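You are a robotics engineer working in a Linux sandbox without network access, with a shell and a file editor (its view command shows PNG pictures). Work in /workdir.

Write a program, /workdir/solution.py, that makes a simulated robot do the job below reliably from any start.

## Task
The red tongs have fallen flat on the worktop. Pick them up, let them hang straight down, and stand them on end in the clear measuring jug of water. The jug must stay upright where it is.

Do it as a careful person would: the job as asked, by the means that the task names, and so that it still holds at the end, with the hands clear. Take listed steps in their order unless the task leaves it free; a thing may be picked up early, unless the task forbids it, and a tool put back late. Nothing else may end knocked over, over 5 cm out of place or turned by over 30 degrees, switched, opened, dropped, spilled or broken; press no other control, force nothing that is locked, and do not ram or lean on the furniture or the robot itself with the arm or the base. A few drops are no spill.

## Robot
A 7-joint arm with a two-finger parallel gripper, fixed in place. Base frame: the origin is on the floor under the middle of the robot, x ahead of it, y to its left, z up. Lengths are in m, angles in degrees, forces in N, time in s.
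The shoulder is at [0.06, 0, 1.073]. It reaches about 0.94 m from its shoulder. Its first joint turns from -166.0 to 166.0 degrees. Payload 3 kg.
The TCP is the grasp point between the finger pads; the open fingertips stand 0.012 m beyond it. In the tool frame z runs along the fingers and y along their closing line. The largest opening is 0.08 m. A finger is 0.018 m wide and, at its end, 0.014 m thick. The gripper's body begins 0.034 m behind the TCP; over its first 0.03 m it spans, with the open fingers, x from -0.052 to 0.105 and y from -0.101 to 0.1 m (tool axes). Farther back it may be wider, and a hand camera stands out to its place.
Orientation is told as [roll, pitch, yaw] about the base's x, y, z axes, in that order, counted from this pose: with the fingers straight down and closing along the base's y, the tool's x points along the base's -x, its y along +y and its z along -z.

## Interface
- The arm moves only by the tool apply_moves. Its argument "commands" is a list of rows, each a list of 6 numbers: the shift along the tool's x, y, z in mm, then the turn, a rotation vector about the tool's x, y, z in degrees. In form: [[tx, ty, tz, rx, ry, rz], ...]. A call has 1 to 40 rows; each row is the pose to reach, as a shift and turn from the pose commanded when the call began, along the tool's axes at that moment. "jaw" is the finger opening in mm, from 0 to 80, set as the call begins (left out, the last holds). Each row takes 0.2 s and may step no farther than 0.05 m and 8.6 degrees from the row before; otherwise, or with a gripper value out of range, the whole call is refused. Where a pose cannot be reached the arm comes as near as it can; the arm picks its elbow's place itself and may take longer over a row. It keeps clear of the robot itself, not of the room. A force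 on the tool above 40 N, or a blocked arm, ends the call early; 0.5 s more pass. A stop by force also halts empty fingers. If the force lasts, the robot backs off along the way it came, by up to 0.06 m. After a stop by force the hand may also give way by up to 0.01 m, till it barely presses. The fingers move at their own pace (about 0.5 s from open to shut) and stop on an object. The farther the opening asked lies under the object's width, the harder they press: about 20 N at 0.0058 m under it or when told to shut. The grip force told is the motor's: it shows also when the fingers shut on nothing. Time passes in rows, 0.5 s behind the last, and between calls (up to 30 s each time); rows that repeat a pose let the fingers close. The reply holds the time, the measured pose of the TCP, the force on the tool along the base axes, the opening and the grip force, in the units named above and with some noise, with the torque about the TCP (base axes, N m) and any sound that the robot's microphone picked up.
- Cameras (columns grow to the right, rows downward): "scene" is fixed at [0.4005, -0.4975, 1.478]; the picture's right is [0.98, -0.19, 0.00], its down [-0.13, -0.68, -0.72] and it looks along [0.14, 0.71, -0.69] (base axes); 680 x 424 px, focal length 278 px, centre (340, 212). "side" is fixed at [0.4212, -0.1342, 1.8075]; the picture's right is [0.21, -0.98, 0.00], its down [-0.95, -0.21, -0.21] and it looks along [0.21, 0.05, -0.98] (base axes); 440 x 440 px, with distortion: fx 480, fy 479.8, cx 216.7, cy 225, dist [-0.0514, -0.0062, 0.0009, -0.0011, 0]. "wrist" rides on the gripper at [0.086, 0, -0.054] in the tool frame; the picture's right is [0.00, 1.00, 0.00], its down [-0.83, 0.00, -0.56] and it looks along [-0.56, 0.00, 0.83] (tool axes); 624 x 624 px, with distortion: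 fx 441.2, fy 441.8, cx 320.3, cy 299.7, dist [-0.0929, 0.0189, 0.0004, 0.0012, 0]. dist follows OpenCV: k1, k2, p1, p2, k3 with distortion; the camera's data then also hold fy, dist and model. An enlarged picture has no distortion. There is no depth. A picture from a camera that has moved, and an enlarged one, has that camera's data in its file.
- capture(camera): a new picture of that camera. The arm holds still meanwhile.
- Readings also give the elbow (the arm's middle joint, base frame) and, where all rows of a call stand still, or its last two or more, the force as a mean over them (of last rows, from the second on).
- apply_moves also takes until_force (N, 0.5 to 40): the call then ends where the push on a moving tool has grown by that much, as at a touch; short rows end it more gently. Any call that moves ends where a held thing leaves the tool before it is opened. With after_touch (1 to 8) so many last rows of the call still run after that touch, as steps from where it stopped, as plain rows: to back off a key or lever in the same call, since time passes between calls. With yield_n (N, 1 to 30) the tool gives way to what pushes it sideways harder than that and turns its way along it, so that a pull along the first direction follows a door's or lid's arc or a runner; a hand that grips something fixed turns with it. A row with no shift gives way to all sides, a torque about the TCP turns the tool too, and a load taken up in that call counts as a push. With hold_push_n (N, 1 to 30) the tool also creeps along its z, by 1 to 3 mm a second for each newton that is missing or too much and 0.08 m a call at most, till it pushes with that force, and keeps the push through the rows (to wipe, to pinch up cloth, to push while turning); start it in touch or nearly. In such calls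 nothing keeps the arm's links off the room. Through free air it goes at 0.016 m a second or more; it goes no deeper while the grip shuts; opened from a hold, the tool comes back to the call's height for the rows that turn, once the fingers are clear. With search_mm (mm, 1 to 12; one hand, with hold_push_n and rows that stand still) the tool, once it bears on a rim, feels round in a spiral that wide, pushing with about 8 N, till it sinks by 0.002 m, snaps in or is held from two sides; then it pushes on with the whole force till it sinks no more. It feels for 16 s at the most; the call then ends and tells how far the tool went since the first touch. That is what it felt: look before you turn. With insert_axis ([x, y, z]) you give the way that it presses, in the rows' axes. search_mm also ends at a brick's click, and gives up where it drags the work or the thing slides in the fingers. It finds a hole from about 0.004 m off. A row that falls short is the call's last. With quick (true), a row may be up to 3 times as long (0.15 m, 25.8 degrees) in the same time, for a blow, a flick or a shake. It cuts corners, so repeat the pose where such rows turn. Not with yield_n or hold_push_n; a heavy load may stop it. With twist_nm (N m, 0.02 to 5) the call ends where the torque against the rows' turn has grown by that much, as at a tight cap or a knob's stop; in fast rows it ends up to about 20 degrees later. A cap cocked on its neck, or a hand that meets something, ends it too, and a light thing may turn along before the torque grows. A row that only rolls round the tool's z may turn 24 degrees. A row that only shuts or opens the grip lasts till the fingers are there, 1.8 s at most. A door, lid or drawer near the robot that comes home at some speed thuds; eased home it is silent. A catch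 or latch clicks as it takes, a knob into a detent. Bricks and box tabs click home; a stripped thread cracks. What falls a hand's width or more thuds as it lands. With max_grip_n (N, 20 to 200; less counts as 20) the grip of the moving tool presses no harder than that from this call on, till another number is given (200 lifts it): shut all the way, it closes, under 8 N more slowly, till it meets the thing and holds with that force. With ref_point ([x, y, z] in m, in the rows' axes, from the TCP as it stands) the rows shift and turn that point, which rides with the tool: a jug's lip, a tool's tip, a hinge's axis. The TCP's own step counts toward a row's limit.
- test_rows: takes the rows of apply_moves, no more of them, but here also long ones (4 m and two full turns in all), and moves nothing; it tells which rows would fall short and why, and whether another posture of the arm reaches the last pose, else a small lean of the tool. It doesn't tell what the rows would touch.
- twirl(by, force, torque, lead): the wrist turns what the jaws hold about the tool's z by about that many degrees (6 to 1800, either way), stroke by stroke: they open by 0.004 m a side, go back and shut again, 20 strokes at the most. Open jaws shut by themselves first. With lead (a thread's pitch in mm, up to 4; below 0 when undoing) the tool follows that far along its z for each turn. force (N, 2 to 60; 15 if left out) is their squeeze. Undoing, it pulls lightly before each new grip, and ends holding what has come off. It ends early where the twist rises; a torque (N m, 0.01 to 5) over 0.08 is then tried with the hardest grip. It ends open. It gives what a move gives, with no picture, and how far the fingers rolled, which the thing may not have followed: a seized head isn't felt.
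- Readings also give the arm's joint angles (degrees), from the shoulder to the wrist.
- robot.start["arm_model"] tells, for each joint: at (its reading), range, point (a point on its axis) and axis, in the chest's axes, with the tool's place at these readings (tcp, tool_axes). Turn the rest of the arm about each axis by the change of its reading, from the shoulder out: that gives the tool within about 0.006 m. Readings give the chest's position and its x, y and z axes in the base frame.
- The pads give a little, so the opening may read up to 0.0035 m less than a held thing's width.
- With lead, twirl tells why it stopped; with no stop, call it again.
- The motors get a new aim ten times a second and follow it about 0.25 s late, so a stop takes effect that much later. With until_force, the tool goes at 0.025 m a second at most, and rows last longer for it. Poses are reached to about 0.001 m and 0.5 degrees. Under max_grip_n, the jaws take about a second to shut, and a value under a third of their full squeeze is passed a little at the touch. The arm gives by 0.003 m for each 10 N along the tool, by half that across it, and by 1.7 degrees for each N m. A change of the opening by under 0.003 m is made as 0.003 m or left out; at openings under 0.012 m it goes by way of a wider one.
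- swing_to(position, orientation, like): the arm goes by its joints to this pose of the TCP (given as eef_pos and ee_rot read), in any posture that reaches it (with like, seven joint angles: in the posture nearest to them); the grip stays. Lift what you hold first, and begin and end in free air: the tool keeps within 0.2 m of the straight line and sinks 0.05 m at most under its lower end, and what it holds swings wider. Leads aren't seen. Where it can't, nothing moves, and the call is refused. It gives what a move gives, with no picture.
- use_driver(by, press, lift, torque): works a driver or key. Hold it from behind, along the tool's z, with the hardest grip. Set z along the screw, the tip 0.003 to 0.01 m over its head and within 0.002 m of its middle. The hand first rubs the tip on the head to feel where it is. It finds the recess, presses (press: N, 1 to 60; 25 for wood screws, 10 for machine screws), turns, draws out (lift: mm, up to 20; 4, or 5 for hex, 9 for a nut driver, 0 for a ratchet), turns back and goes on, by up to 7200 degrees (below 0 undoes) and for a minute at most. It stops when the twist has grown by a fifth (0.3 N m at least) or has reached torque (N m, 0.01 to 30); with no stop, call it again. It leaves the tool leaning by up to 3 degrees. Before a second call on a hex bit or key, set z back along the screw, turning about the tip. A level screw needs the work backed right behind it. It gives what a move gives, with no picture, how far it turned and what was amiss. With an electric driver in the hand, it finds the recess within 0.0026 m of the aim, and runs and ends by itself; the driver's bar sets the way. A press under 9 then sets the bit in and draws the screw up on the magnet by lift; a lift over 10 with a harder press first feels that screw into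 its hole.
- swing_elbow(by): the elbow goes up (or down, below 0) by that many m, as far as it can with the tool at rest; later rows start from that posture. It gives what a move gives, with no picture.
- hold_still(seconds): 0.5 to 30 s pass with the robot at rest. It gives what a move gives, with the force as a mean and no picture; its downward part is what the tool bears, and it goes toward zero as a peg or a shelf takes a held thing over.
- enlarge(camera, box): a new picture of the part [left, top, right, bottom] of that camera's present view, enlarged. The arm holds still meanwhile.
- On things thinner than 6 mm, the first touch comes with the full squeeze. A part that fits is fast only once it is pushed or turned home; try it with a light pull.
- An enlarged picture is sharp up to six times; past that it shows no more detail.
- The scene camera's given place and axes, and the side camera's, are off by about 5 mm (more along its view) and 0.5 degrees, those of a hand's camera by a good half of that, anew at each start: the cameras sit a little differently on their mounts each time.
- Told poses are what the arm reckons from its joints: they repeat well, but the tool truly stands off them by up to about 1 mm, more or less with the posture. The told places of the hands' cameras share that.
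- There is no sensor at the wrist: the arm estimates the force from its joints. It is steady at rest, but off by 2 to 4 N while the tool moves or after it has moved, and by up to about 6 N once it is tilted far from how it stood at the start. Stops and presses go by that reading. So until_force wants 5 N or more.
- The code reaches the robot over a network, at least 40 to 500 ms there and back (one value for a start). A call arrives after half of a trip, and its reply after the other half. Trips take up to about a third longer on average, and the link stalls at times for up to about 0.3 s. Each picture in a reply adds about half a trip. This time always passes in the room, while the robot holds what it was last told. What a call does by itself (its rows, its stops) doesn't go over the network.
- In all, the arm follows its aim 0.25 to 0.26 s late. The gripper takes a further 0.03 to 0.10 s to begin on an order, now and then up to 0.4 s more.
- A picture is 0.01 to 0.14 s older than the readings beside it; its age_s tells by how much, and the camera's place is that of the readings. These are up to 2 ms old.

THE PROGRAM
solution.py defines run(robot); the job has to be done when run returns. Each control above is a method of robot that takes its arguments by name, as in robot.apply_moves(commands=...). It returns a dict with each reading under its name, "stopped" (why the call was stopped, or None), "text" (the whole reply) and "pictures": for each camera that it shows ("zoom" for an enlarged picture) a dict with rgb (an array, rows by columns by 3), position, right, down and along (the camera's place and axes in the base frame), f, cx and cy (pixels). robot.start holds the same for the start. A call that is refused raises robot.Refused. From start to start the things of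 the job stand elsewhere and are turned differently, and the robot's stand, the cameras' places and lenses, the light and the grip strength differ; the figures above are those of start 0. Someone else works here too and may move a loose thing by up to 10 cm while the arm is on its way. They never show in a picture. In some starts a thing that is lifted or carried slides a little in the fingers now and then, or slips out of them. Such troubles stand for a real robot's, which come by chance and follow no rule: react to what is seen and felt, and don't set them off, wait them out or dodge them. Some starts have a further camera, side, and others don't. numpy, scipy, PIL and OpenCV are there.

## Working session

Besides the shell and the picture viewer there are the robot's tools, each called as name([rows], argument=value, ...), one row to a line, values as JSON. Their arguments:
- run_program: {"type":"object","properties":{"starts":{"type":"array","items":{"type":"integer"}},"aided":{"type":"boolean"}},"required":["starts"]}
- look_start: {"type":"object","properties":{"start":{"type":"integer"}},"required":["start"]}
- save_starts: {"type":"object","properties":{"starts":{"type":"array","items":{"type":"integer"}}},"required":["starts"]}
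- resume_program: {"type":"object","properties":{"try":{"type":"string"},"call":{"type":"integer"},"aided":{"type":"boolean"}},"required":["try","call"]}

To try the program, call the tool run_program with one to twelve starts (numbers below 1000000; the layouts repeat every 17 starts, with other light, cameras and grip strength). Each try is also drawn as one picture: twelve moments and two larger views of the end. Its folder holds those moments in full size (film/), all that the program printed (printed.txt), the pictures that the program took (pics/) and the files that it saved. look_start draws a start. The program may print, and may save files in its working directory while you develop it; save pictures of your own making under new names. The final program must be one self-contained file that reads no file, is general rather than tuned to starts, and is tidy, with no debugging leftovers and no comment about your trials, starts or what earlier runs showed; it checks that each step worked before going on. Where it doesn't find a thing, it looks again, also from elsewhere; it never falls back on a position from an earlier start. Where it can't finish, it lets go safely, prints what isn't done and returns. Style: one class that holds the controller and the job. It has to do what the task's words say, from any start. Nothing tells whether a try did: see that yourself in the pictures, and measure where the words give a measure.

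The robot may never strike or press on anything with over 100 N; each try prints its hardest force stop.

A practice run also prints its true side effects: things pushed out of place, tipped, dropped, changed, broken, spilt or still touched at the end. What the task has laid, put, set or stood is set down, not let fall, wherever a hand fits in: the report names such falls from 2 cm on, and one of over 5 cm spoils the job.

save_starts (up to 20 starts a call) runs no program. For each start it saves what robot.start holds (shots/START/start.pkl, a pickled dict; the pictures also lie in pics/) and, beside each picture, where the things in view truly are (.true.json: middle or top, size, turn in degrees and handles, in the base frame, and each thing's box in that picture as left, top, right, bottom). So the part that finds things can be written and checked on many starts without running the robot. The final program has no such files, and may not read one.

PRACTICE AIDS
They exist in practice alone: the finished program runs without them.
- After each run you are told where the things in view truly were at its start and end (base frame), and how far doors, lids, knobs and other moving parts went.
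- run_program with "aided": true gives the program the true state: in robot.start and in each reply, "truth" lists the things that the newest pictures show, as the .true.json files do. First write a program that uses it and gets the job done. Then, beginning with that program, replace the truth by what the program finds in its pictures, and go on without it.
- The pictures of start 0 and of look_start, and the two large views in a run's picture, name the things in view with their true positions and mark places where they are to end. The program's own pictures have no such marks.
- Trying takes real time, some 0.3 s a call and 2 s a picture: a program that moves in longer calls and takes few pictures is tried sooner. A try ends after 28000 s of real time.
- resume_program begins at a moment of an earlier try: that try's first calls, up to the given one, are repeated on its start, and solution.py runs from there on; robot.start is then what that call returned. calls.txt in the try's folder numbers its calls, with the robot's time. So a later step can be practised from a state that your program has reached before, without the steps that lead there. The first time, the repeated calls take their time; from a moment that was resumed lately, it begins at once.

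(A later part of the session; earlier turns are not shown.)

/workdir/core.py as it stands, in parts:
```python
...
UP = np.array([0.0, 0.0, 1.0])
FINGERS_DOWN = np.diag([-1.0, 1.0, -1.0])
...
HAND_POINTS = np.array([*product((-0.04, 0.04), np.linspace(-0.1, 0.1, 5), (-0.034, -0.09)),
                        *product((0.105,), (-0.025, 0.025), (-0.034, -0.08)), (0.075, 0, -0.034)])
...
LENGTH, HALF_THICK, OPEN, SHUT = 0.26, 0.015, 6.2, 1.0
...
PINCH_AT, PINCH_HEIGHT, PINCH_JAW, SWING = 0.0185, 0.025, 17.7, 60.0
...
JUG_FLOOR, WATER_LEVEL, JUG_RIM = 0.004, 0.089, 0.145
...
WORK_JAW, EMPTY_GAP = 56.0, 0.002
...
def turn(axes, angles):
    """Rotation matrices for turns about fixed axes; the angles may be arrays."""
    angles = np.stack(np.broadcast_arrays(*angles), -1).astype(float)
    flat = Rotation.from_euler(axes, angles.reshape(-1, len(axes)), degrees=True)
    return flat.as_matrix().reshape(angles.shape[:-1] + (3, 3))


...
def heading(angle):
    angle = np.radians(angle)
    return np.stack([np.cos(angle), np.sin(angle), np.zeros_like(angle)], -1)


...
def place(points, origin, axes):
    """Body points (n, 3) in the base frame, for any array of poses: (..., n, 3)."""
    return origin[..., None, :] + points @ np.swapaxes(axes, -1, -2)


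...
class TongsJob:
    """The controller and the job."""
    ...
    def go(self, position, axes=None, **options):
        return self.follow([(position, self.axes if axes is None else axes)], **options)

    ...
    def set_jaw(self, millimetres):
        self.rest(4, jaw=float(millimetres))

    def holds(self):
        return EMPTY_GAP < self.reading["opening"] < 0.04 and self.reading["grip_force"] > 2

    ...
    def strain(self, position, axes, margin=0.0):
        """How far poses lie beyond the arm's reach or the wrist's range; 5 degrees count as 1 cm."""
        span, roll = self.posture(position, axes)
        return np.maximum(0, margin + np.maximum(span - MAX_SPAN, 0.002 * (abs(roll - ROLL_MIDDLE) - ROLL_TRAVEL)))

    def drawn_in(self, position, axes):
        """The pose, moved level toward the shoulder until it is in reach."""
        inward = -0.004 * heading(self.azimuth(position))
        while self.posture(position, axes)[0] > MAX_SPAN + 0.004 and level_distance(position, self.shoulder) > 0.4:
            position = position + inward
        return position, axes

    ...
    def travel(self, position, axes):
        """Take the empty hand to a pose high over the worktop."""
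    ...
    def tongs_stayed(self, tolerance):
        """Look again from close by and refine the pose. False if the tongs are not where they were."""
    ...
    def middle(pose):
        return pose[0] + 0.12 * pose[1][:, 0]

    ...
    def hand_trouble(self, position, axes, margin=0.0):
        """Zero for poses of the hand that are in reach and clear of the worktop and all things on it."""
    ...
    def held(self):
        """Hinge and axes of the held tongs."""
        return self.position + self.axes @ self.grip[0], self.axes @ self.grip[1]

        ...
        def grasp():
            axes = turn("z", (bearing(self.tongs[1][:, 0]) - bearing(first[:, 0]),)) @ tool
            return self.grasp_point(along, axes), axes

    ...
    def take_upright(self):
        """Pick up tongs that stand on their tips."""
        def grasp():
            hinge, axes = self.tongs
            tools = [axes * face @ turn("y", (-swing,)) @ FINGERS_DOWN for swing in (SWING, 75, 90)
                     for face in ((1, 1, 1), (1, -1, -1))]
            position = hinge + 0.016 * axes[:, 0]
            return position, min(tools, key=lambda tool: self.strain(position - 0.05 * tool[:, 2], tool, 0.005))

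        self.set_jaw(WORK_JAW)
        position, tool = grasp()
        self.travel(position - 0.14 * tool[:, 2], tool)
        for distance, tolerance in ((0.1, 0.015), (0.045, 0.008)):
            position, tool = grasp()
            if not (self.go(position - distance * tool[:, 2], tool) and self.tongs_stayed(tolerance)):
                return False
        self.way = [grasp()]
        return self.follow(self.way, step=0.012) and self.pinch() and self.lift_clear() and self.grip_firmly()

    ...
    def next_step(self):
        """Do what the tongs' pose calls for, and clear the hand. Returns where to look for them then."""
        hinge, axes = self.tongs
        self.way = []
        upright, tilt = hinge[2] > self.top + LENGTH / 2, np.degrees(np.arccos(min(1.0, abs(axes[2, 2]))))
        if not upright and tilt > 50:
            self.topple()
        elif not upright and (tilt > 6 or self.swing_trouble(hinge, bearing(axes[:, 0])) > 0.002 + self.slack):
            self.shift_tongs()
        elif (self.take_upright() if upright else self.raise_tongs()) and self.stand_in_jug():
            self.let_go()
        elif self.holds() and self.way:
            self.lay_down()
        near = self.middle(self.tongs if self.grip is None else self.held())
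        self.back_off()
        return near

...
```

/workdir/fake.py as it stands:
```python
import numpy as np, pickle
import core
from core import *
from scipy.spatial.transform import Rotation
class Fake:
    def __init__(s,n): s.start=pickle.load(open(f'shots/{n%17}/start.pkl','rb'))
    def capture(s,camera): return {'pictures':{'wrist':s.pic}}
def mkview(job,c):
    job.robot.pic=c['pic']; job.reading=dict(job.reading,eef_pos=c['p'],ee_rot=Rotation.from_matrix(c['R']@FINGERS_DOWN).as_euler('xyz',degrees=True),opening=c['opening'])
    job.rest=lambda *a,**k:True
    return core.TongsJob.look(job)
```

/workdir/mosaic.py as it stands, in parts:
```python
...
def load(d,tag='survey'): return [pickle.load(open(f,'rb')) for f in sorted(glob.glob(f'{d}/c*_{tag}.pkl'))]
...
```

```bash
cd /workdir; python - <<'E'
s=open('core.py').read()
old=s[s.index("            tools = [axes * face @ turn(\"y\", (-swing,))"):s.index("        self.way = [grasp()]")]
new='''            tools = [axes * face @ turn("y", (-swing,)) @ FINGERS_DOWN for swing in (SWING, 75, 90, 45, 30)
                     for face in ((1, 1, 1), (1, -1, -1))]
            position = hinge + 0.016 * axes[:, 0]
            return position, min(tools, key=lambda tool: self.hand_trouble(position - 0.03 * tool[:, 2], tool, 0.005))

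        self.set_jaw(WORK_JAW)
        position, tool = grasp()
        self.travel(position - 0.14 * tool[:, 2], tool)
        for distance, tolerance in ((0.1, 0.015), (0.045, 0.008)):
            position, tool = grasp()
            if not (self.go(*self.drawn_in(position - distance * tool[:, 2], tool)) and self.tongs_stayed(tolerance)):
                return False
'''
print(old)
open('core.py','w').write(s.replace(old,new))
E
cat > t23.py <<'E'
from fake import *
rng=np.random.default_rng(0); from collections import Counter
out=[]
for n,top,room,edge,gap,jug,h,yaw,jy in pickle.load(open('maps.pkl','rb')):
    job=TongsJob(Fake(n)); job.top,job.room,job.edge,job.gap,job.jug=top,room,edge,gap,jug
    for k in range(200):
        az=rng.uniform(0,360); lean=rng.uniform(0,31); A=turn('xyz',(rng.uniform(0,180),90-lean,az+180))
        tips=jug+JUG_FLOOR*UP+(0.057-0.14*np.tan(np.radians(lean)))*heading(az); p=tips-(LENGTH-.016)*A[:,0]
        S=[(s,A*f@turn('y',(-s,))@FINGERS_DOWN) for s in(60,75,90,45,30) for f in((1,1,1),(1,-1,-1))]
        row=[]
        for key in(lambda st:job.hand_trouble(p-0.03*st[1][:,2],st[1],0.005),lambda st:job.strain(p-0.05*st[1][:,2],st[1],0.005)):
            s,t=min(S,key=key); row+=[s,float(job.strain(p,t)),np.degrees(np.arccos(-t[2,2])),place(HAND_POINTS,p,t)[:,2].min()-top-JUG_RIM]
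        out.append(row)
o=np.array(out)
for i in(0,4):
    ok=o[:,i+1]<0.02; print(Counter(o[ok,i]),'reach',ok.mean(),'tilt',np.percentile(o[ok,i+2],(50,90,100)),'over rim',np.percentile(o[ok,i+3],(0,1,10)))
E
python t23.py
```

```text
            tools = [axes * face @ turn("y", (-swing,)) @ FINGERS_DOWN for swing in (SWING, 75, 90)
                     for face in ((1, 1, 1), (1, -1, -1))]
            position = hinge + 0.016 * axes[:, 0]
            return position, min(tools, key=lambda tool: self.strain(position - 0.05 * tool[:, 2], tool, 0.005))

        self.set_jaw(WORK_JAW)
        position, tool = grasp()
        self.travel(position - 0.14 * tool[:, 2], tool)
        for distance, tolerance in ((0.1, 0.015), (0.045, 0.008)):
            position, tool = grasp()
            if not (self.go(position - distance * tool[:, 2], tool) and self.tongs_stayed(tolerance)):
                return False

Counter({np.float64(60.0): 2028, np.float64(30.0): 338, np.float64(45.0): 208, np.float64(90.0): 170, np.float64(75.0): 166}) reach 0.8558823529411764 tilt [30.31756122 53.65080742 87.87468158] over rim [-0.00219575  0.01997322  0.04651256]
Counter({np.float64(60.0): 1968, np.float64(30.0): 363, np.float64(45.0): 224, np.float64(90.0): 190, np.float64(75.0): 159}) reach 0.8541176470588235 tilt [30.49141013 54.4029554  87.87468158] over rim [-0.00219575  0.02010735  0.04651951]
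```

```bash
cd /workdir; python - <<'E'
s=open('core.py').read()
old='''            position = hinge + 0.016 * axes[:, 0]
            return position, min(tools, key=lambda tool: self.hand_trouble(position - 0.03 * tool[:, 2], tool, 0.005))
'''
new='''            position = hinge + 0.016 * axes[:, 0]
            return position, min(tools, key=lambda tool: self.strain(position - 0.05 * tool[:, 2], tool, 0.005)
                                 + max(0.0, tool[2, 2] + 0.6))
'''
assert old in s
s=s.replace(old,new)
s=s.replace('''        """Pick up tongs that stand on their tips."""''','''        """Pick up tongs that stand on their tips, from a side that is in reach and not too flat."""''')
open('core.py','w').write(s)
t=open('t23.py').read().replace("job.hand_trouble(p-0.03*st[1][:,2],st[1],0.005)","job.strain(p-0.05*st[1][:,2],st[1],0.005)+max(0,st[1][2,2]+0.6)")
open('t23.py','w').write(t)
E
python t23.py; cat core.py debug.py > solution.py
```

```text
Counter({np.float64(60.0): 1970, np.float64(45.0): 303, np.float64(90.0): 198, np.float64(75.0): 190, np.float64(30.0): 148}) reach 0.8261764705882353 tilt [29.80589787 46.14982716 55.06054787] over rim [0.01778343 0.02615319 0.05152595]
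Counter({np.float64(60.0): 1968, np.float64(30.0): 363, np.float64(45.0): 224, np.float64(90.0): 190, np.float64(75.0): 159}) reach 0.8541176470588235 tilt [30.49141013 54.4029554  87.87468158] over rim [-0.00219575  0.02010735  0.04651951]
```

resume_program(try="051_start165", call=166, aided=true)

```text
start 165: the program ran to its end; ended at 391 s after 78 calls; force stops 0; side effects: none; picture: runs/052_start165/film.png
truly, at the start (base frame, m): tongs middle [0.663, 0.109, 0.915], turned 117.0 degrees; measuring jug top [0.813, -0.202, 0.904], turned -141.0 degrees; measuring jug middle [0.802, -0.211, 0.972], turned -141.0 degrees
truly, at the end (base frame, m): tongs middle [0.805, -0.218, 1.039], turned -87.0 degrees; measuring jug middle [0.802, -0.211, 0.972], turned -140.0 degrees
truly, parts that move: kitchen scale tare button slides from 0 (shut) to 2 (open) mm: -0 at the start, -0 to -0 on the way, -0 at the end; right middle cupboard door turns from 0 (shut) to 108 (open) degrees: 0 at the start, 0 to 0 on the way, 0 at the end; top pan unit pan drawer slides from 0 (shut) to 475 (open) mm: 0 at the start, 0 to 0 on the way, 0 at the end
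Done: the tongs stand in the jug.
```

```bash
cd /workdir; python sm.py 052; awk 'length>120' core.py; python - <<'E'
import ast,re
s=open('core.py').read(); t=ast.parse(s)
names=[n.name for n in ast.walk(t) if isinstance(n,(ast.FunctionDef,ast.ClassDef))]+[x.id for n in t.body if isinstance(n,ast.Assign) for x in ast.walk(n.targets[0]) if isinstance(x,ast.Name)]
print('unused:',[n for n in names if len(re.findall(r'\b'+n+r'\b',s))<2])
print('classes:',[n.name for n in t.body if isinstance(n,ast.ClassDef)],'| suspicious:',re.findall(r'open\(|truth|environ|pickle|sleep|TODO',s))
E
cp core.py core_v5.py; cp core.py solution.py; md5sum solution.py
```

```text
165 surveyT take_T#48 standT#65 | hang ['0.4'] tl 0 seen 1
unused: ['__init__']
classes: ['TongsJob'] | suspicious: []
311179fb286d971fe96a191b5d377634  solution.py
```

run_program(starts=[34012,34013,34014,34015,34016,34017,34018,34019,34020,34021,34022,34023])

```text
start 34012: the program ran to its end; ended at 243 s after 128 calls; force stops 0; side effects: none; picture: runs/053_start34012/film.png
truly, at the start (base frame, m): tongs middle [0.663, 0.109, 0.915], turned 117.0 degrees; measuring jug middle [0.802, -0.211, 0.972], turned -141.0 degrees
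truly, at the end (base frame, m): tongs middle [0.811, -0.213, 1.039], turned -98.0 degrees; measuring jug middle [0.802, -0.211, 0.972], turned -141.0 degrees; kitchen scale tare button middle [0.758, -0.481, 0.919], slid to -0.0 (shut 0.0, open 0.002); kitchen scale middle [0.84, -0.42, 0.909], turned -86.0 degrees
truly, parts that move: top pan unit pan drawer slides from 0 (shut) to 475 (open) mm: 0 at the start, 0 to 0 on the way, 0 at the end; kitchen scale tare button slides from 0 (shut) to 2 (open) mm: -0 at the start, -0 to -0 on the way, -0 at the end
Done: the tongs stand in the jug.

start 34013: the program ran to its end; ended at 479 s after 243 calls; force stops 0; side effects: none; picture: runs/053_start34013/film.png
truly, at the start (base frame, m): tongs middle [0.635, 0.29, 0.913], turned -46.0 degrees; measuring jug top [0.655, -0.23, 0.904], turned 103.0 degrees; measuring jug middle [0.652, -0.216, 0.972], turned 103.0 degrees
truly, at the end (base frame, m): tongs middle [0.657, -0.245, 1.039], turned -105.0 degrees; measuring jug middle [0.652, -0.216, 0.972], turned 104.0 degrees
truly, parts that move: kitchen scale tare button slides from 0 (shut) to 2 (open) mm: -0 at the start, -0 to -0 on the way, -0 at the end; right middle cupboard door turns from 0 (shut) to 108 (open) degrees: 0 at the start, 0 to 0 on the way, 0 at the end; top pan unit pan drawer slides from 0 (shut) to 475 (open) mm: 0 at the start, 0 to 0 on the way, 0 at the end
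Done: the tongs stand in the jug.

start 34014: the program ran to its end; ended at 206 s after 130 calls; force stops 0; side effects: none; picture: runs/053_start34014/film.png
truly, at the start (base frame, m): tongs middle [0.789, 0.249, 0.915], turned -62.0 degrees
truly, at the end (base frame, m): tongs middle [0.853, -0.157, 1.033], turned -10.0 degrees; measuring jug middle [0.914, -0.143, 0.972], turned 16.0 degrees; kitchen scale middle [0.84, -0.47, 0.909], turned -86.0 degrees
Done: the tongs stand in the jug.

start 34015: the program ran to its end; ended at 299 s after 161 calls; force stops 0; side effects: none; picture: runs/053_start34015/film.png
truly, at the start (base frame, m): tongs middle [0.704, 0.28, 0.915], turned -86.0 degrees; measuring jug middle [0.653, -0.275, 0.972], turned -15.0 degrees
truly, at the end (base frame, m): tongs middle [0.632, -0.287, 1.039], turned -129.0 degrees; measuring jug middle [0.653, -0.275, 0.972], turned -15.0 degrees
truly, parts that move: kitchen scale tare button slides from 0 (shut) to 2 (open) mm: -0 at the start, -0 to -0 on the way, -0 at the end
Done: the tongs stand in the jug.

start 34016: the program ran to its end; ended at 220 s after 131 calls; force stops 0; side effects: none; picture: runs/053_start34016/film.png
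truly, at the start (base frame, m): tongs middle [0.621, 0.422, 0.915], turned -87.0 degrees; measuring jug middle [0.686, 0.149, 0.972], turned 75.0 degrees
truly, at the end (base frame, m): tongs middle [0.674, 0.12, 1.039], turned -77.0 degrees; measuring jug middle [0.686, 0.149, 0.972], turned 75.0 degrees
truly, parts that move: kitchen scale tare button slides from 0 (shut) to 2 (open) mm: -0 at the start, -0 to -0 on the way, -0 at the end; left middle cupboard door turns from 0 (shut) to 108 (open) degrees: 0 at the start, 0 to 0 on the way, 0 at the end
Done: the tongs stand in the jug.

start 34017: the program ran to its end; ended at 276 s after 162 calls; force stops 0; side effects: none; picture: runs/053_start34017/film.png
truly, at the start (base frame, m): tongs middle [0.751, 0.059, 0.915], turned 71.0 degrees; measuring jug middle [0.632, -0.286, 0.972], turned 5.0 degrees
truly, at the end (base frame, m): tongs middle [0.599, -0.292, 1.039], turned -115.0 degrees; measuring jug middle [0.632, -0.286, 0.972], turned 5.0 degrees
truly, parts that move: kitchen scale tare button slides from 0 (shut) to 2 (open) mm: -0 at the start, -0 to -0 on the way, -0 at the end; right middle cupboard door turns from 0 (shut) to 108 (open) degrees: 0 at the start, 0 to 0 on the way, 0 at the end
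Done: the tongs stand in the jug.

start 34018: the program ran to its end; ended at 187 s after 107 calls; force stops 0; side effects: none; picture: runs/053_start34018/film.png
truly, at the start (base frame, m): tongs middle [0.158, 0.72, 0.915], turned -45.0 degrees; pepper bowl middle [0.385, 0.727, 0.937], turned -45.0 degrees; stock cube middle [0.335, 0.767, 0.923], turned -45.0 degrees; measuring jug middle [0.624, 0.483, 0.972], turned 26.0 degrees; oil bowl middle [0.467, 0.758, 0.937], turned -45.0 degrees; red pepper half middle [0.305, 0.821, 0.934], turned -42.0 degrees; paprika bowl middle [0.381, 0.815, 0.937], turned -45.0 degrees; chopping board middle [0.352, 0.848, 0.909], turned -33.0 degrees
truly, at the end (base frame, m): tongs middle [0.617, 0.469, 1.039], turned -58.0 degrees; measuring jug middle [0.624, 0.483, 0.972], turned 26.0 degrees; sunflower oil bottle middle [0.849, 0.481, 1.036], turned -25.0 degrees; kitchen scale middle [0.679, 0.226, 0.909], turned -41.0 degrees; kitchen scale tare button middle [0.664, 0.125, 0.919], slid to -0.0 (shut 0.0, open 0.002)
truly, parts that move: kitchen scale tare button slides from 0 (shut) to 2 (open) mm: -0 at the start, -0 to -0 on the way, -0 at the end; dial turns from 0 (shut) to 355 (open) degrees: 0 at the start, 0 to 0 on the way, 0 at the end
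Done: the tongs stand in the jug.

start 34019: the program ran to its end; ended at 177 s after 107 calls; force stops 0; side effects: none; picture: runs/053_start34019/film.png
truly, at the start (base frame, m): tongs middle [0.642, 0.253, 0.915], turned -45.0 degrees
truly, at the end (base frame, m): tongs middle [0.7, -0.171, 1.039], turned -99.0 degrees; measuring jug middle [0.685, -0.151, 0.972], turned 154.0 degrees
truly, parts that move: kitchen scale tare button slides from 0 (shut) to 2 (open) mm: -0 at the start, -0 to -0 on the way, -0 at the end; right middle cupboard door turns from 0 (shut) to 108 (open) degrees: 0 at the start, 0 to 0 on the way, 0 at the end
Done: the tongs stand in the jug.

start 34020: the program ran to its end; ended at 378 s after 208 calls; force stops 0; side effects: none; picture: runs/053_start34020/film.png
truly, at the start (base frame, m): tongs middle [0.757, 0.138, 0.915], turned 91.0 degrees; measuring jug middle [0.698, -0.152, 0.972], turned -125.0 degrees; kitchen scale tare button middle [0.708, -0.481, 0.919], slid to -0.0 (shut 0.0, open 0.002)
truly, at the end (base frame, m): tongs middle [0.703, -0.148, 1.039], turned -100.0 degrees; measuring jug middle [0.697, -0.153, 0.972], turned -125.0 degrees
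truly, parts that move: kitchen scale tare button slides from 0 (shut) to 2 (open) mm: -0 at the start, -0 to -0 on the way, -0 at the end
Done: the tongs stand in the jug.

start 34021: the program ran to its end; ended at 170 s after 109 calls; force stops 0; side effects: none; picture: runs/053_start34021/film.png
truly, at the start (base frame, m): tongs middle [0.686, 0.156, 0.915], turned -146.0 degrees; measuring jug middle [0.765, -0.18, 0.972], turned -112.0 degrees
truly, at the end (base frame, m): tongs middle [0.764, -0.18, 1.039], turned -82.0 degrees; measuring jug middle [0.765, -0.18, 0.972], turned -112.0 degrees
truly, parts that move: kitchen scale tare button slides from 0 (shut) to 2 (open) mm: -0 at the start, -0 to -0 on the way, -0 at the end
Done: the tongs stand in the jug.

start 34022: the program ran to its end; ended at 202 s after 125 calls; force stops 0; side effects: none; picture: runs/053_start34022/film.png
truly, at the start (base frame, m): tongs middle [0.023, 0.67, 0.915], turned -33.0 degrees
truly, at the end (base frame, m): tongs middle [0.514, 0.537, 1.039], turned -32.0 degrees; measuring jug middle [0.493, 0.547, 0.972], turned 176.0 degrees; kitchen scale middle [0.608, 0.297, 0.909], turned -41.0 degrees; sunflower oil bottle middle [0.778, 0.552, 1.036], turned -25.0 degrees; kitchen scale tare button middle [0.593, 0.196, 0.919], slid to -0.0 (shut 0.0, open 0.002)
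truly, parts that move: kitchen scale tare button slides from 0 (shut) to 2 (open) mm: -0 at the start, -0 to -0 on the way, -0 at the end; dial turns from 0 (shut) to 355 (open) degrees: 0 at the start, 0 to 0 on the way, 0 at the end
Done: the tongs stand in the jug.

start 34023: the program ran to its end; ended at 163 s after 106 calls; force stops 0; side effects: none; picture: runs/053_start34023/film.png
truly, at the start (base frame, m): tongs middle [0.726, 0.074, 0.915], turned -156.0 degrees
truly, at the end (base frame, m): tongs middle [0.746, -0.247, 1.039], turned -107.0 degrees; measuring jug middle [0.731, -0.24, 0.972], turned -162.0 degrees
truly, parts that move: kitchen scale tare button slides from 0 (shut) to 2 (open) mm: -0 at the start, -0 to -0 on the way, -0 at the end
Done: the tongs stand in the jug.
```

View /workdir/runs/053_start34014/film.png

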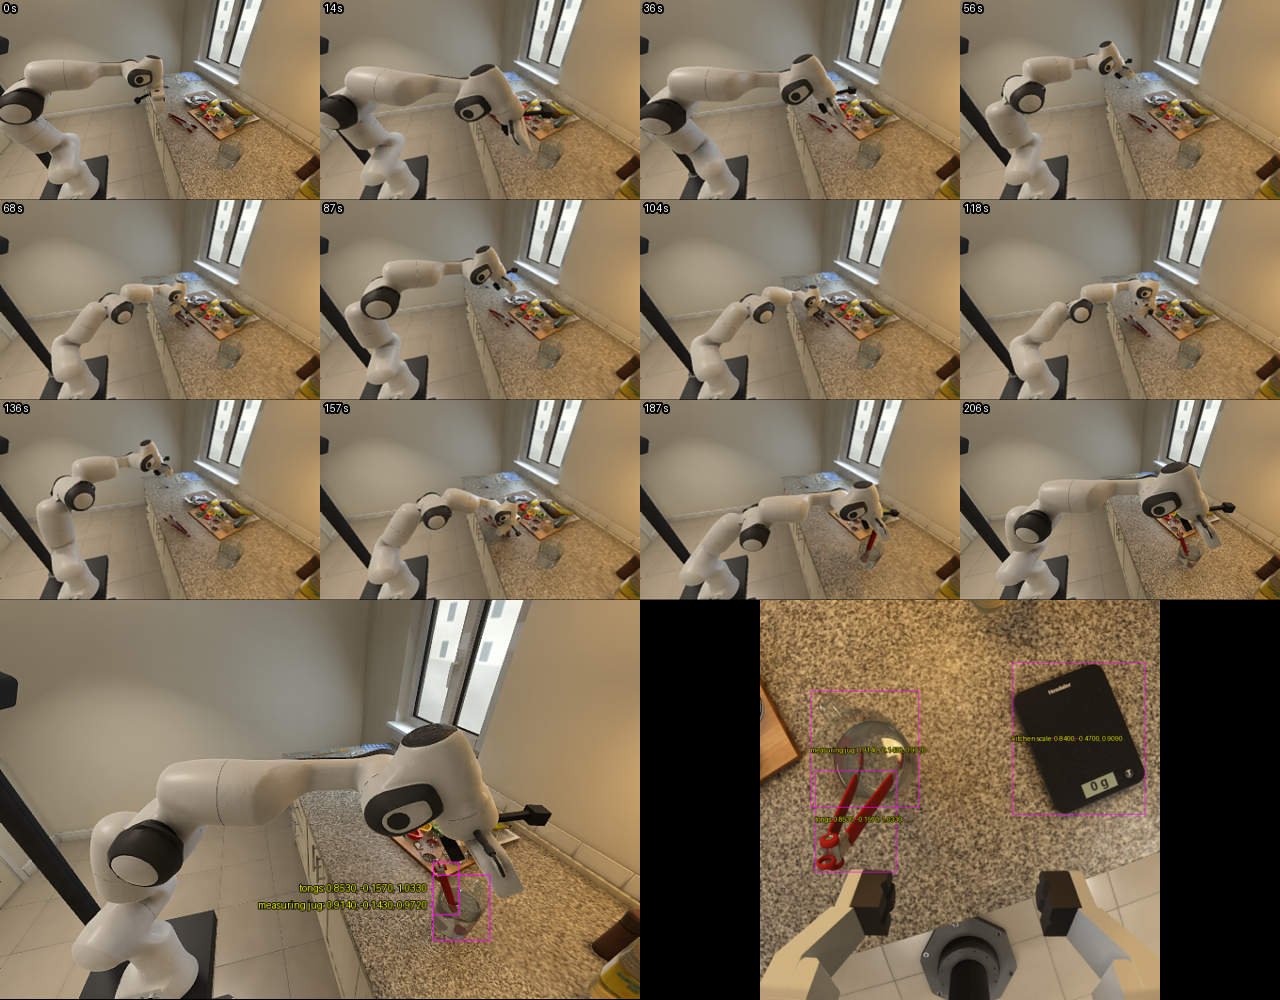

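```bash
cd /workdir; tail -32 runs/053_start34014/calls.txt | cut -c1-200; for d in runs/053_*; do echo $d $(grep -c "left the tool" $d/calls.txt); done
```

```text
99 163.7 s apply_moves
100 163.8 s capture
101 165.3 s apply_moves
102 169.2 s apply_moves
103 169.9 s apply_moves
104 170.0 s capture
105 171.8 s apply_moves
106 172.6 s apply_moves
107 172.7 s capture
108 176.8 s apply_moves
109 177.6 s apply_moves
110 177.6 s capture
111 180.8 s apply_moves
112 181.6 s apply_moves
113 181.7 s capture
114 186.5 s apply_moves
115 187.3 s apply_moves
116 187.4 s capture
117 190.7 s apply_moves
118 192.3 s apply_moves
119 193.7 s apply_moves
120 195.1 s apply_moves
121 196.5 s apply_moves
122 198.1 s apply_moves
123 199.4 s apply_moves
124 200.6 s apply_moves
125 202.0 s apply_moves
126 202.8 s apply_moves
127 202.9 s capture
128 204.7 s apply_moves
129 205.5 s apply_moves
130 205.6 s capture
runs/053_start34012 0
runs/053_start34013 0
runs/053_start34014 0
runs/053_start34015 0
runs/053_start34016 0
runs/053_start34017 0
runs/053_start34018 0
runs/053_start34019 0
runs/053_start34020 0
runs/053_start34021 0
runs/053_start34022 0
runs/053_start34023 0
```

```bash
cd /workdir; python - <<'E'
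s=open('core.py').read()
old="""        near = self.middle(self.tongs if self.grip is None else self.held())
"""
new="""        if self.way and self.reading["opening"] < 0.02 and not self.holds():
            print("The tongs slipped out of the fingers; I look for them again.")
"""+old
assert s.count(old)==1
open('core.py','w').write(s.replace(old,new))
E
cp core.py core_v6.py; cp core.py solution.py; md5sum solution.py; tail -48 solution.py
```

```text
e16b6f64bbe27a3590e1c7cf2f84b2a0  solution.py

    def lay_down(self):
        """Take the tongs back the way they came, until they rest where they were."""
        gaps = [np.linalg.norm(p - self.position) + 0.002 * angle_between(a, self.axes) for p, a in self.way]
        self.follow(self.way[int(np.argmin(gaps))::-1], step=0.015, until_force=12)
        self.grip = None

    def next_step(self):
        """Do what the tongs' pose calls for, and clear the hand. Returns where to look for them then."""
        hinge, axes = self.tongs
        self.way = []
        upright, tilt = hinge[2] > self.top + LENGTH / 2, np.degrees(np.arccos(min(1.0, abs(axes[2, 2]))))
        if not upright and tilt > 50:
            self.topple()
        elif not upright and (tilt > 6 or self.swing_trouble(hinge, bearing(axes[:, 0])) > 0.002 + self.slack):
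            self.shift_tongs()
        elif (self.take_upright() if upright else self.raise_tongs()) and self.stand_in_jug():
            self.let_go()
        elif self.holds() and self.way:
            self.lay_down()
        if self.way and self.reading["opening"] < 0.02 and not self.holds():
            print("The tongs slipped out of the fingers; I look for them again.")
        near = self.middle(self.tongs if self.grip is None else self.held())
        self.back_off()
        return near

    def search(self):
        """Survey the worktop; if that fails, farther out, and then all around."""
        return self.survey(0.7) or self.survey(0.85) or self.survey(0.6, everywhere=True)

    def run(self):
        """Look, act and look again, until the tongs are seen to stand in the jug."""
        found, misses = self.search(), 0
        for _ in range(MAX_STEPS):
            if not found or self.in_jug() or misses == MAX_MISSES:
                break
            found = self.find_tongs(self.next_step()) or self.search()
            misses = 0 if self.way else misses + 1
        if not found:
            print("Not done: I can't see the tongs or the jug.")
        elif not self.in_jug():
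            print("Not done: the tongs don't stand in the jug.")
        else:
            print("Done: the tongs stand in the jug.")


def run(robot):
    TongsJob(robot).run()
```

run_program(starts=[51007,51008,51009,51010,51011,51012,51013,51014,51015,51016,51017,51018])

```text
start 51007: the program ran to its end; ended at 198 s after 107 calls; force stops 0; side effects: none; picture: runs/054_start51007/film.png
truly, at the start (base frame, m): tongs middle [0.725, 0.27, 0.915], turned -89.0 degrees; measuring jug middle [0.747, -0.288, 0.972], turned -124.0 degrees
truly, at the end (base frame, m): tongs middle [0.75, -0.289, 1.039], turned -108.0 degrees; measuring jug middle [0.747, -0.289, 0.972], turned -124.0 degrees
truly, parts that move: kitchen scale tare button slides from 0 (shut) to 2 (open) mm: -0 at the start, -0 to -0 on the way, -0 at the end
Done: the tongs stand in the jug.

start 51008: the program ran to its end; ended at 309 s after 190 calls; force stops 0; side effects: none; picture: runs/054_start51008/film.png
truly, at the start (base frame, m): tongs middle [0.717, 0.23, 0.915], turned -177.0 degrees; measuring jug top [0.889, -0.268, 0.904], turned 83.0 degrees
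truly, at the end (base frame, m): tongs middle [0.876, -0.277, 1.039], turned -97.0 degrees; measuring jug top [0.889, -0.268, 0.904], turned 83.0 degrees; measuring jug middle [0.891, -0.254, 0.972], turned 83.0 degrees; kitchen scale middle [0.84, -0.52, 0.909], turned -86.0 degrees; lid middle [1.14, -0.46, 1.167], turned -70.0 degrees; kitchen scale tare button middle [0.758, -0.581, 0.919], slid to -0.0 (shut 0.0, open 0.002)
truly, parts that move: kitchen scale tare button slides from 0 (shut) to 2 (open) mm: -0 at the start, -0 to -0 on the way, -0 at the end
The tongs slipped out of the fingers; I look for them again.
The tongs slipped out of the fingers; I look for them again.
Done: the tongs stand in the jug.

start 51009: the program ran to its end; ended at 199 s after 107 calls; force stops 0; side effects: none; picture: runs/054_start51009/film.png
truly, at the start (base frame, m): tongs middle [0.796, 0.291, 0.915], turned -75.0 degrees; measuring jug middle [0.776, -0.132, 0.972], turned -79.0 degrees
truly, at the end (base frame, m): tongs middle [0.765, -0.131, 1.039], turned -95.0 degrees; measuring jug middle [0.776, -0.133, 0.972], turned -79.0 degrees
truly, parts that move: kitchen scale tare button slides from 0 (shut) to 2 (open) mm: -0 at the start, -0 to -0 on the way, -0 at the end
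Done: the tongs stand in the jug.

start 51010: the program ran to its end; ended at 533 s after 262 calls; force stops 0; side effects: none; picture: runs/054_start51010/film.png
truly, at the start (base frame, m): tongs middle [0.269, 0.476, 0.915], turned -80.0 degrees; measuring jug middle [0.593, 0.45, 0.972], turned -127.0 degrees
truly, at the end (base frame, m): tongs middle [0.618, 0.45, 1.039], turned -48.0 degrees; lid middle [0.848, 0.41, 1.167], turned -25.0 degrees; measuring jug middle [0.593, 0.45, 0.972], turned -127.0 degrees; sunflower oil bottle middle [0.848, 0.41, 1.036], turned -25.0 degrees; kitchen scale middle [0.679, 0.156, 0.909], turned -41.0 degrees; air fryer temperature dial middle [0.985, 0.243, 1.13], turned to 0.0 degrees (shut 0.0, open 270.0)
truly, parts that move: air fryer temperature dial turns from 0 (shut) to 270 (open) degrees: 0 at the start, 0 to 0 on the way, 0 at the end; kitchen scale tare button slides from 0 (shut) to 2 (open) mm: -0 at the start, -0 to -0 on the way, -0 at the end; dial turns from 0 (shut) to 355 (open) degrees: 0 at the start, 0 to 0 on the way, 0 at the end; top pan unit pan drawer slides from 0 (shut) to 475 (open) mm: 0 at the start, 0 to 0 on the way, 0 at the end
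The tongs slipped out of the fingers; I look for them again.
The tongs slipped out of the fingers; I look for them again.
The tongs slipped out of the fingers; I look for them again.
The tongs slipped out of the fingers; I look for them again.
Done: the tongs stand in the jug.

start 51011: the program ran to its end; ended at 451 s after 271 calls; force stops 0; side effects: none; picture: runs/054_start51011/film.png
truly, at the start (base frame, m): tongs middle [0.665, 0.122, 0.915], turned 135.0 degrees; measuring jug middle [0.62, -0.183, 0.972], turned 42.0 degrees
truly, at the end (base frame, m): tongs middle [0.613, -0.183, 1.039], turned 80.0 degrees; measuring jug middle [0.62, -0.184, 0.972], turned 42.0 degrees
truly, parts that move: kitchen scale tare button slides from 0 (shut) to 2 (open) mm: -0 at the start, -0 to -0 on the way, -0 at the end
The tongs slipped out of the fingers; I look for them again.
The tongs slipped out of the fingers; I look for them again.
The tongs slipped out of the fingers; I look for them again.
Done: the tongs stand in the jug.

start 51012: the program ran to its end; ended at 171 s after 112 calls; force stops 0; side effects: none; picture: runs/054_start51012/film.png
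truly, at the start (base frame, m): tongs middle [0.663, 0.109, 0.915], turned 117.0 degrees; measuring jug top [0.813, -0.202, 0.904], turned -141.0 degrees
truly, at the end (base frame, m): tongs middle [0.797, -0.213, 1.039], turned -88.0 degrees; measuring jug middle [0.802, -0.211, 0.972], turned -141.0 degrees; kitchen scale tare button middle [0.758, -0.481, 0.919], slid to -0.0 (shut 0.0, open 0.002); kitchen scale middle [0.84, -0.42, 0.909], turned -86.0 degrees
truly, parts that move: right middle cupboard door turns from 0 (shut) to 108 (open) degrees: 0 at the start, 0 to 0 on the way, 0 at the end; kitchen scale tare button slides from 0 (shut) to 2 (open) mm: -0 at the start, -0 to -0 on the way, -0 at the end; top pan unit pan drawer slides from 0 (shut) to 475 (open) mm: 0 at the start, 0 to 0 on the way, 0 at the end
Done: the tongs stand in the jug.

start 51013: the program ran to its end; ended at 179 s after 106 calls; force stops 0; side effects: none; picture: runs/054_start51013/film.png
truly, at the start (base frame, m): tongs middle [0.635, 0.29, 0.913], turned -46.0 degrees; measuring jug middle [0.652, -0.216, 0.972], turned 103.0 degrees
truly, at the end (base frame, m): tongs middle [0.614, -0.228, 1.034], turned -22.0 degrees; measuring jug middle [0.651, -0.216, 0.972], turned 103.0 degrees
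truly, parts that move: kitchen scale tare button slides from 0 (shut) to 2 (open) mm: -0 at the start, -0 to -0 on the way, -0 at the end; right middle cupboard door turns from 0 (shut) to 108 (open) degrees: 0 at the start, 0 to 0 on the way, 0 at the end
Done: the tongs stand in the jug.

start 51014: the program ran to its end; ended at 280 s after 158 calls; force stops 0; side effects: none; picture: runs/054_start51014/film.png
truly, at the start (base frame, m): tongs middle [0.789, 0.249, 0.915], turned -62.0 degrees; measuring jug top [0.9, -0.147, 0.904], turned 15.0 degrees
truly, at the end (base frame, m): tongs middle [0.901, -0.161, 1.039], turned -113.0 degrees; measuring jug middle [0.914, -0.144, 0.972], turned 16.0 degrees; lid middle [1.14, -0.41, 1.167], turned -70.0 degrees; kitchen scale middle [0.84, -0.47, 0.909], turned -86.0 degrees
Done: the tongs stand in the jug.

start 51015: the program ran to its end; ended at 177 s after 115 calls; force stops 0; side effects: none; picture: runs/054_start51015/film.png
truly, at the start (base frame, m): tongs middle [0.704, 0.28, 0.915], turned -86.0 degrees; measuring jug middle [0.653, -0.275, 0.972], turned -15.0 degrees; pepper bowl middle [0.887, 0.042, 0.937], turned -90.0 degrees; stock cube middle [0.879, 0.106, 0.923], turned -90.0 degrees
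truly, at the end (base frame, m): tongs middle [0.629, -0.281, 1.039], turned -115.0 degrees; measuring jug middle [0.653, -0.275, 0.972], turned -15.0 degrees
truly, parts that move: kitchen scale tare button slides from 0 (shut) to 2 (open) mm: -0 at the start, -0 to -0 on the way, -0 at the end
Done: the tongs stand in the jug.

start 51016: the program ran to its end; ended at 526 s after 264 calls; force stops 0; side effects: none; picture: runs/054_start51016/film.png
truly, at the start (base frame, m): tongs middle [0.621, 0.422, 0.915], turned -87.0 degrees
truly, at the end (base frame, m): tongs middle [0.684, 0.121, 1.039], turned -74.0 degrees; measuring jug middle [0.686, 0.149, 0.972], turned 75.0 degrees
truly, parts that move: kitchen scale tare button slides from 0 (shut) to 2 (open) mm: -0 at the start, -0 to -0 on the way, -0 at the end; left middle cupboard door turns from 0 (shut) to 108 (open) degrees: 0 at the start, 0 to 0 on the way, 0 at the end
The tongs slipped out of the fingers; I look for them again.
The tongs slipped out of the fingers; I look for them again.
The tongs slipped out of the fingers; I look for them again.
Done: the tongs stand in the jug.

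start 51017: the program ran to its end; ended at 1464 s after 935 calls; force stops 0; side effects: none; picture: runs/054_start51017/film.png
truly, at the start (base frame, m): tongs middle [0.751, 0.059, 0.915], turned 71.0 degrees
truly, at the end (base frame, m): tongs middle [0.742, -0.192, 0.987], turned 55.0 degrees; measuring jug middle [0.631, -0.287, 0.972], turned 4.0 degrees; pepper bowl middle [0.937, 0.042, 0.937], turned -90.0 degrees
truly, parts that move: kitchen scale tare button slides from 0 (shut) to 2 (open) mm: -0 at the start, -0 to -0 on the way, -0 at the end; top pan unit pan drawer slides from 0 (shut) to 475 (open) mm: 0 at the start, 0 to 0 on the way, 0 at the end; dial turns from 0 (shut) to 355 (open) degrees: 0 at the start, 0 to 0 on the way, 0 at the end
The tongs slipped out of the fingers; I look for them again.
The tongs slipped out of the fingers; I look for them again.
The tongs slipped out of the fingers; I look for them again.
Not done: I can't see the tongs or the jug.

start 51018: the program ran to its end; ended at 223 s after 125 calls; force stops 0; side effects: none; picture: runs/054_start51018/film.png
truly, at the start (base frame, m): tongs middle [0.158, 0.72, 0.915], turned -45.0 degrees; measuring jug top [0.611, 0.477, 0.904], turned 26.0 degrees; kitchen scale tare button middle [0.664, 0.125, 0.919], slid to -0.0 (shut 0.0, open 0.002); kitchen scale middle [0.679, 0.226, 0.909], turned -41.0 degrees; measuring jug middle [0.624, 0.483, 0.972], turned 26.0 degrees
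truly, at the end (base frame, m): tongs middle [0.612, 0.46, 1.039], turned -46.0 degrees; lid middle [0.849, 0.481, 1.167], turned -25.0 degrees; measuring jug middle [0.624, 0.483, 0.972], turned 26.0 degrees; kitchen scale middle [0.679, 0.226, 0.909], turned -41.0 degrees; sunflower oil bottle middle [0.849, 0.481, 1.036], turned -25.0 degrees; air fryer temperature dial middle [0.985, 0.313, 1.13], turned to 0.0 degrees (shut 0.0, open 270.0); kitchen scale tare button middle [0.664, 0.125, 0.919], slid to -0.0 (shut 0.0, open 0.002)
truly, parts that move: kitchen scale tare button slides from 0 (shut) to 2 (open) mm: -0 at the start, -0 to -0 on the way, -0 at the end; air fryer temperature dial turns from 0 (shut) to 270 (open) degrees: 0 at the start, 0 to 0 on the way, 0 at the end; air fryer timer dial turns from 0 (shut) to 270 (open) degrees: 0 at the start, 0 to 0 on the way, 0 at the end; dial turns from 0 (shut) to 355 (open) degrees: 0 at the start, 0 to 0 on the way, 0 at the end
Done: the tongs stand in the jug.
```

```bash
cd /workdir; md5sum solution.py core.py core_v6.py; wc -l solution.py; ls runs | tail -15; ls runs/054_start51017 | head; cat runs/054_start51017/printed.txt | tail -30
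```

```text
e16b6f64bbe27a3590e1c7cf2f84b2a0  solution.py
e16b6f64bbe27a3590e1c7cf2f84b2a0  core.py
e16b6f64bbe27a3590e1c7cf2f84b2a0  core_v6.py
1067 solution.py
053_start34021
053_start34022
053_start34023
054_start51007
054_start51008
054_start51009
054_start51010
054_start51011
054_start51012
054_start51013
054_start51014
054_start51015
054_start51016
054_start51017
054_start51018
calls.txt
film
film.png
pics
printed.txt
solution.py
The tongs slipped out of the fingers; I look for them again.
The tongs slipped out of the fingers; I look for them again.
The tongs slipped out of the fingers; I look for them again.
Not done: I can't see the tongs or the jug.
```

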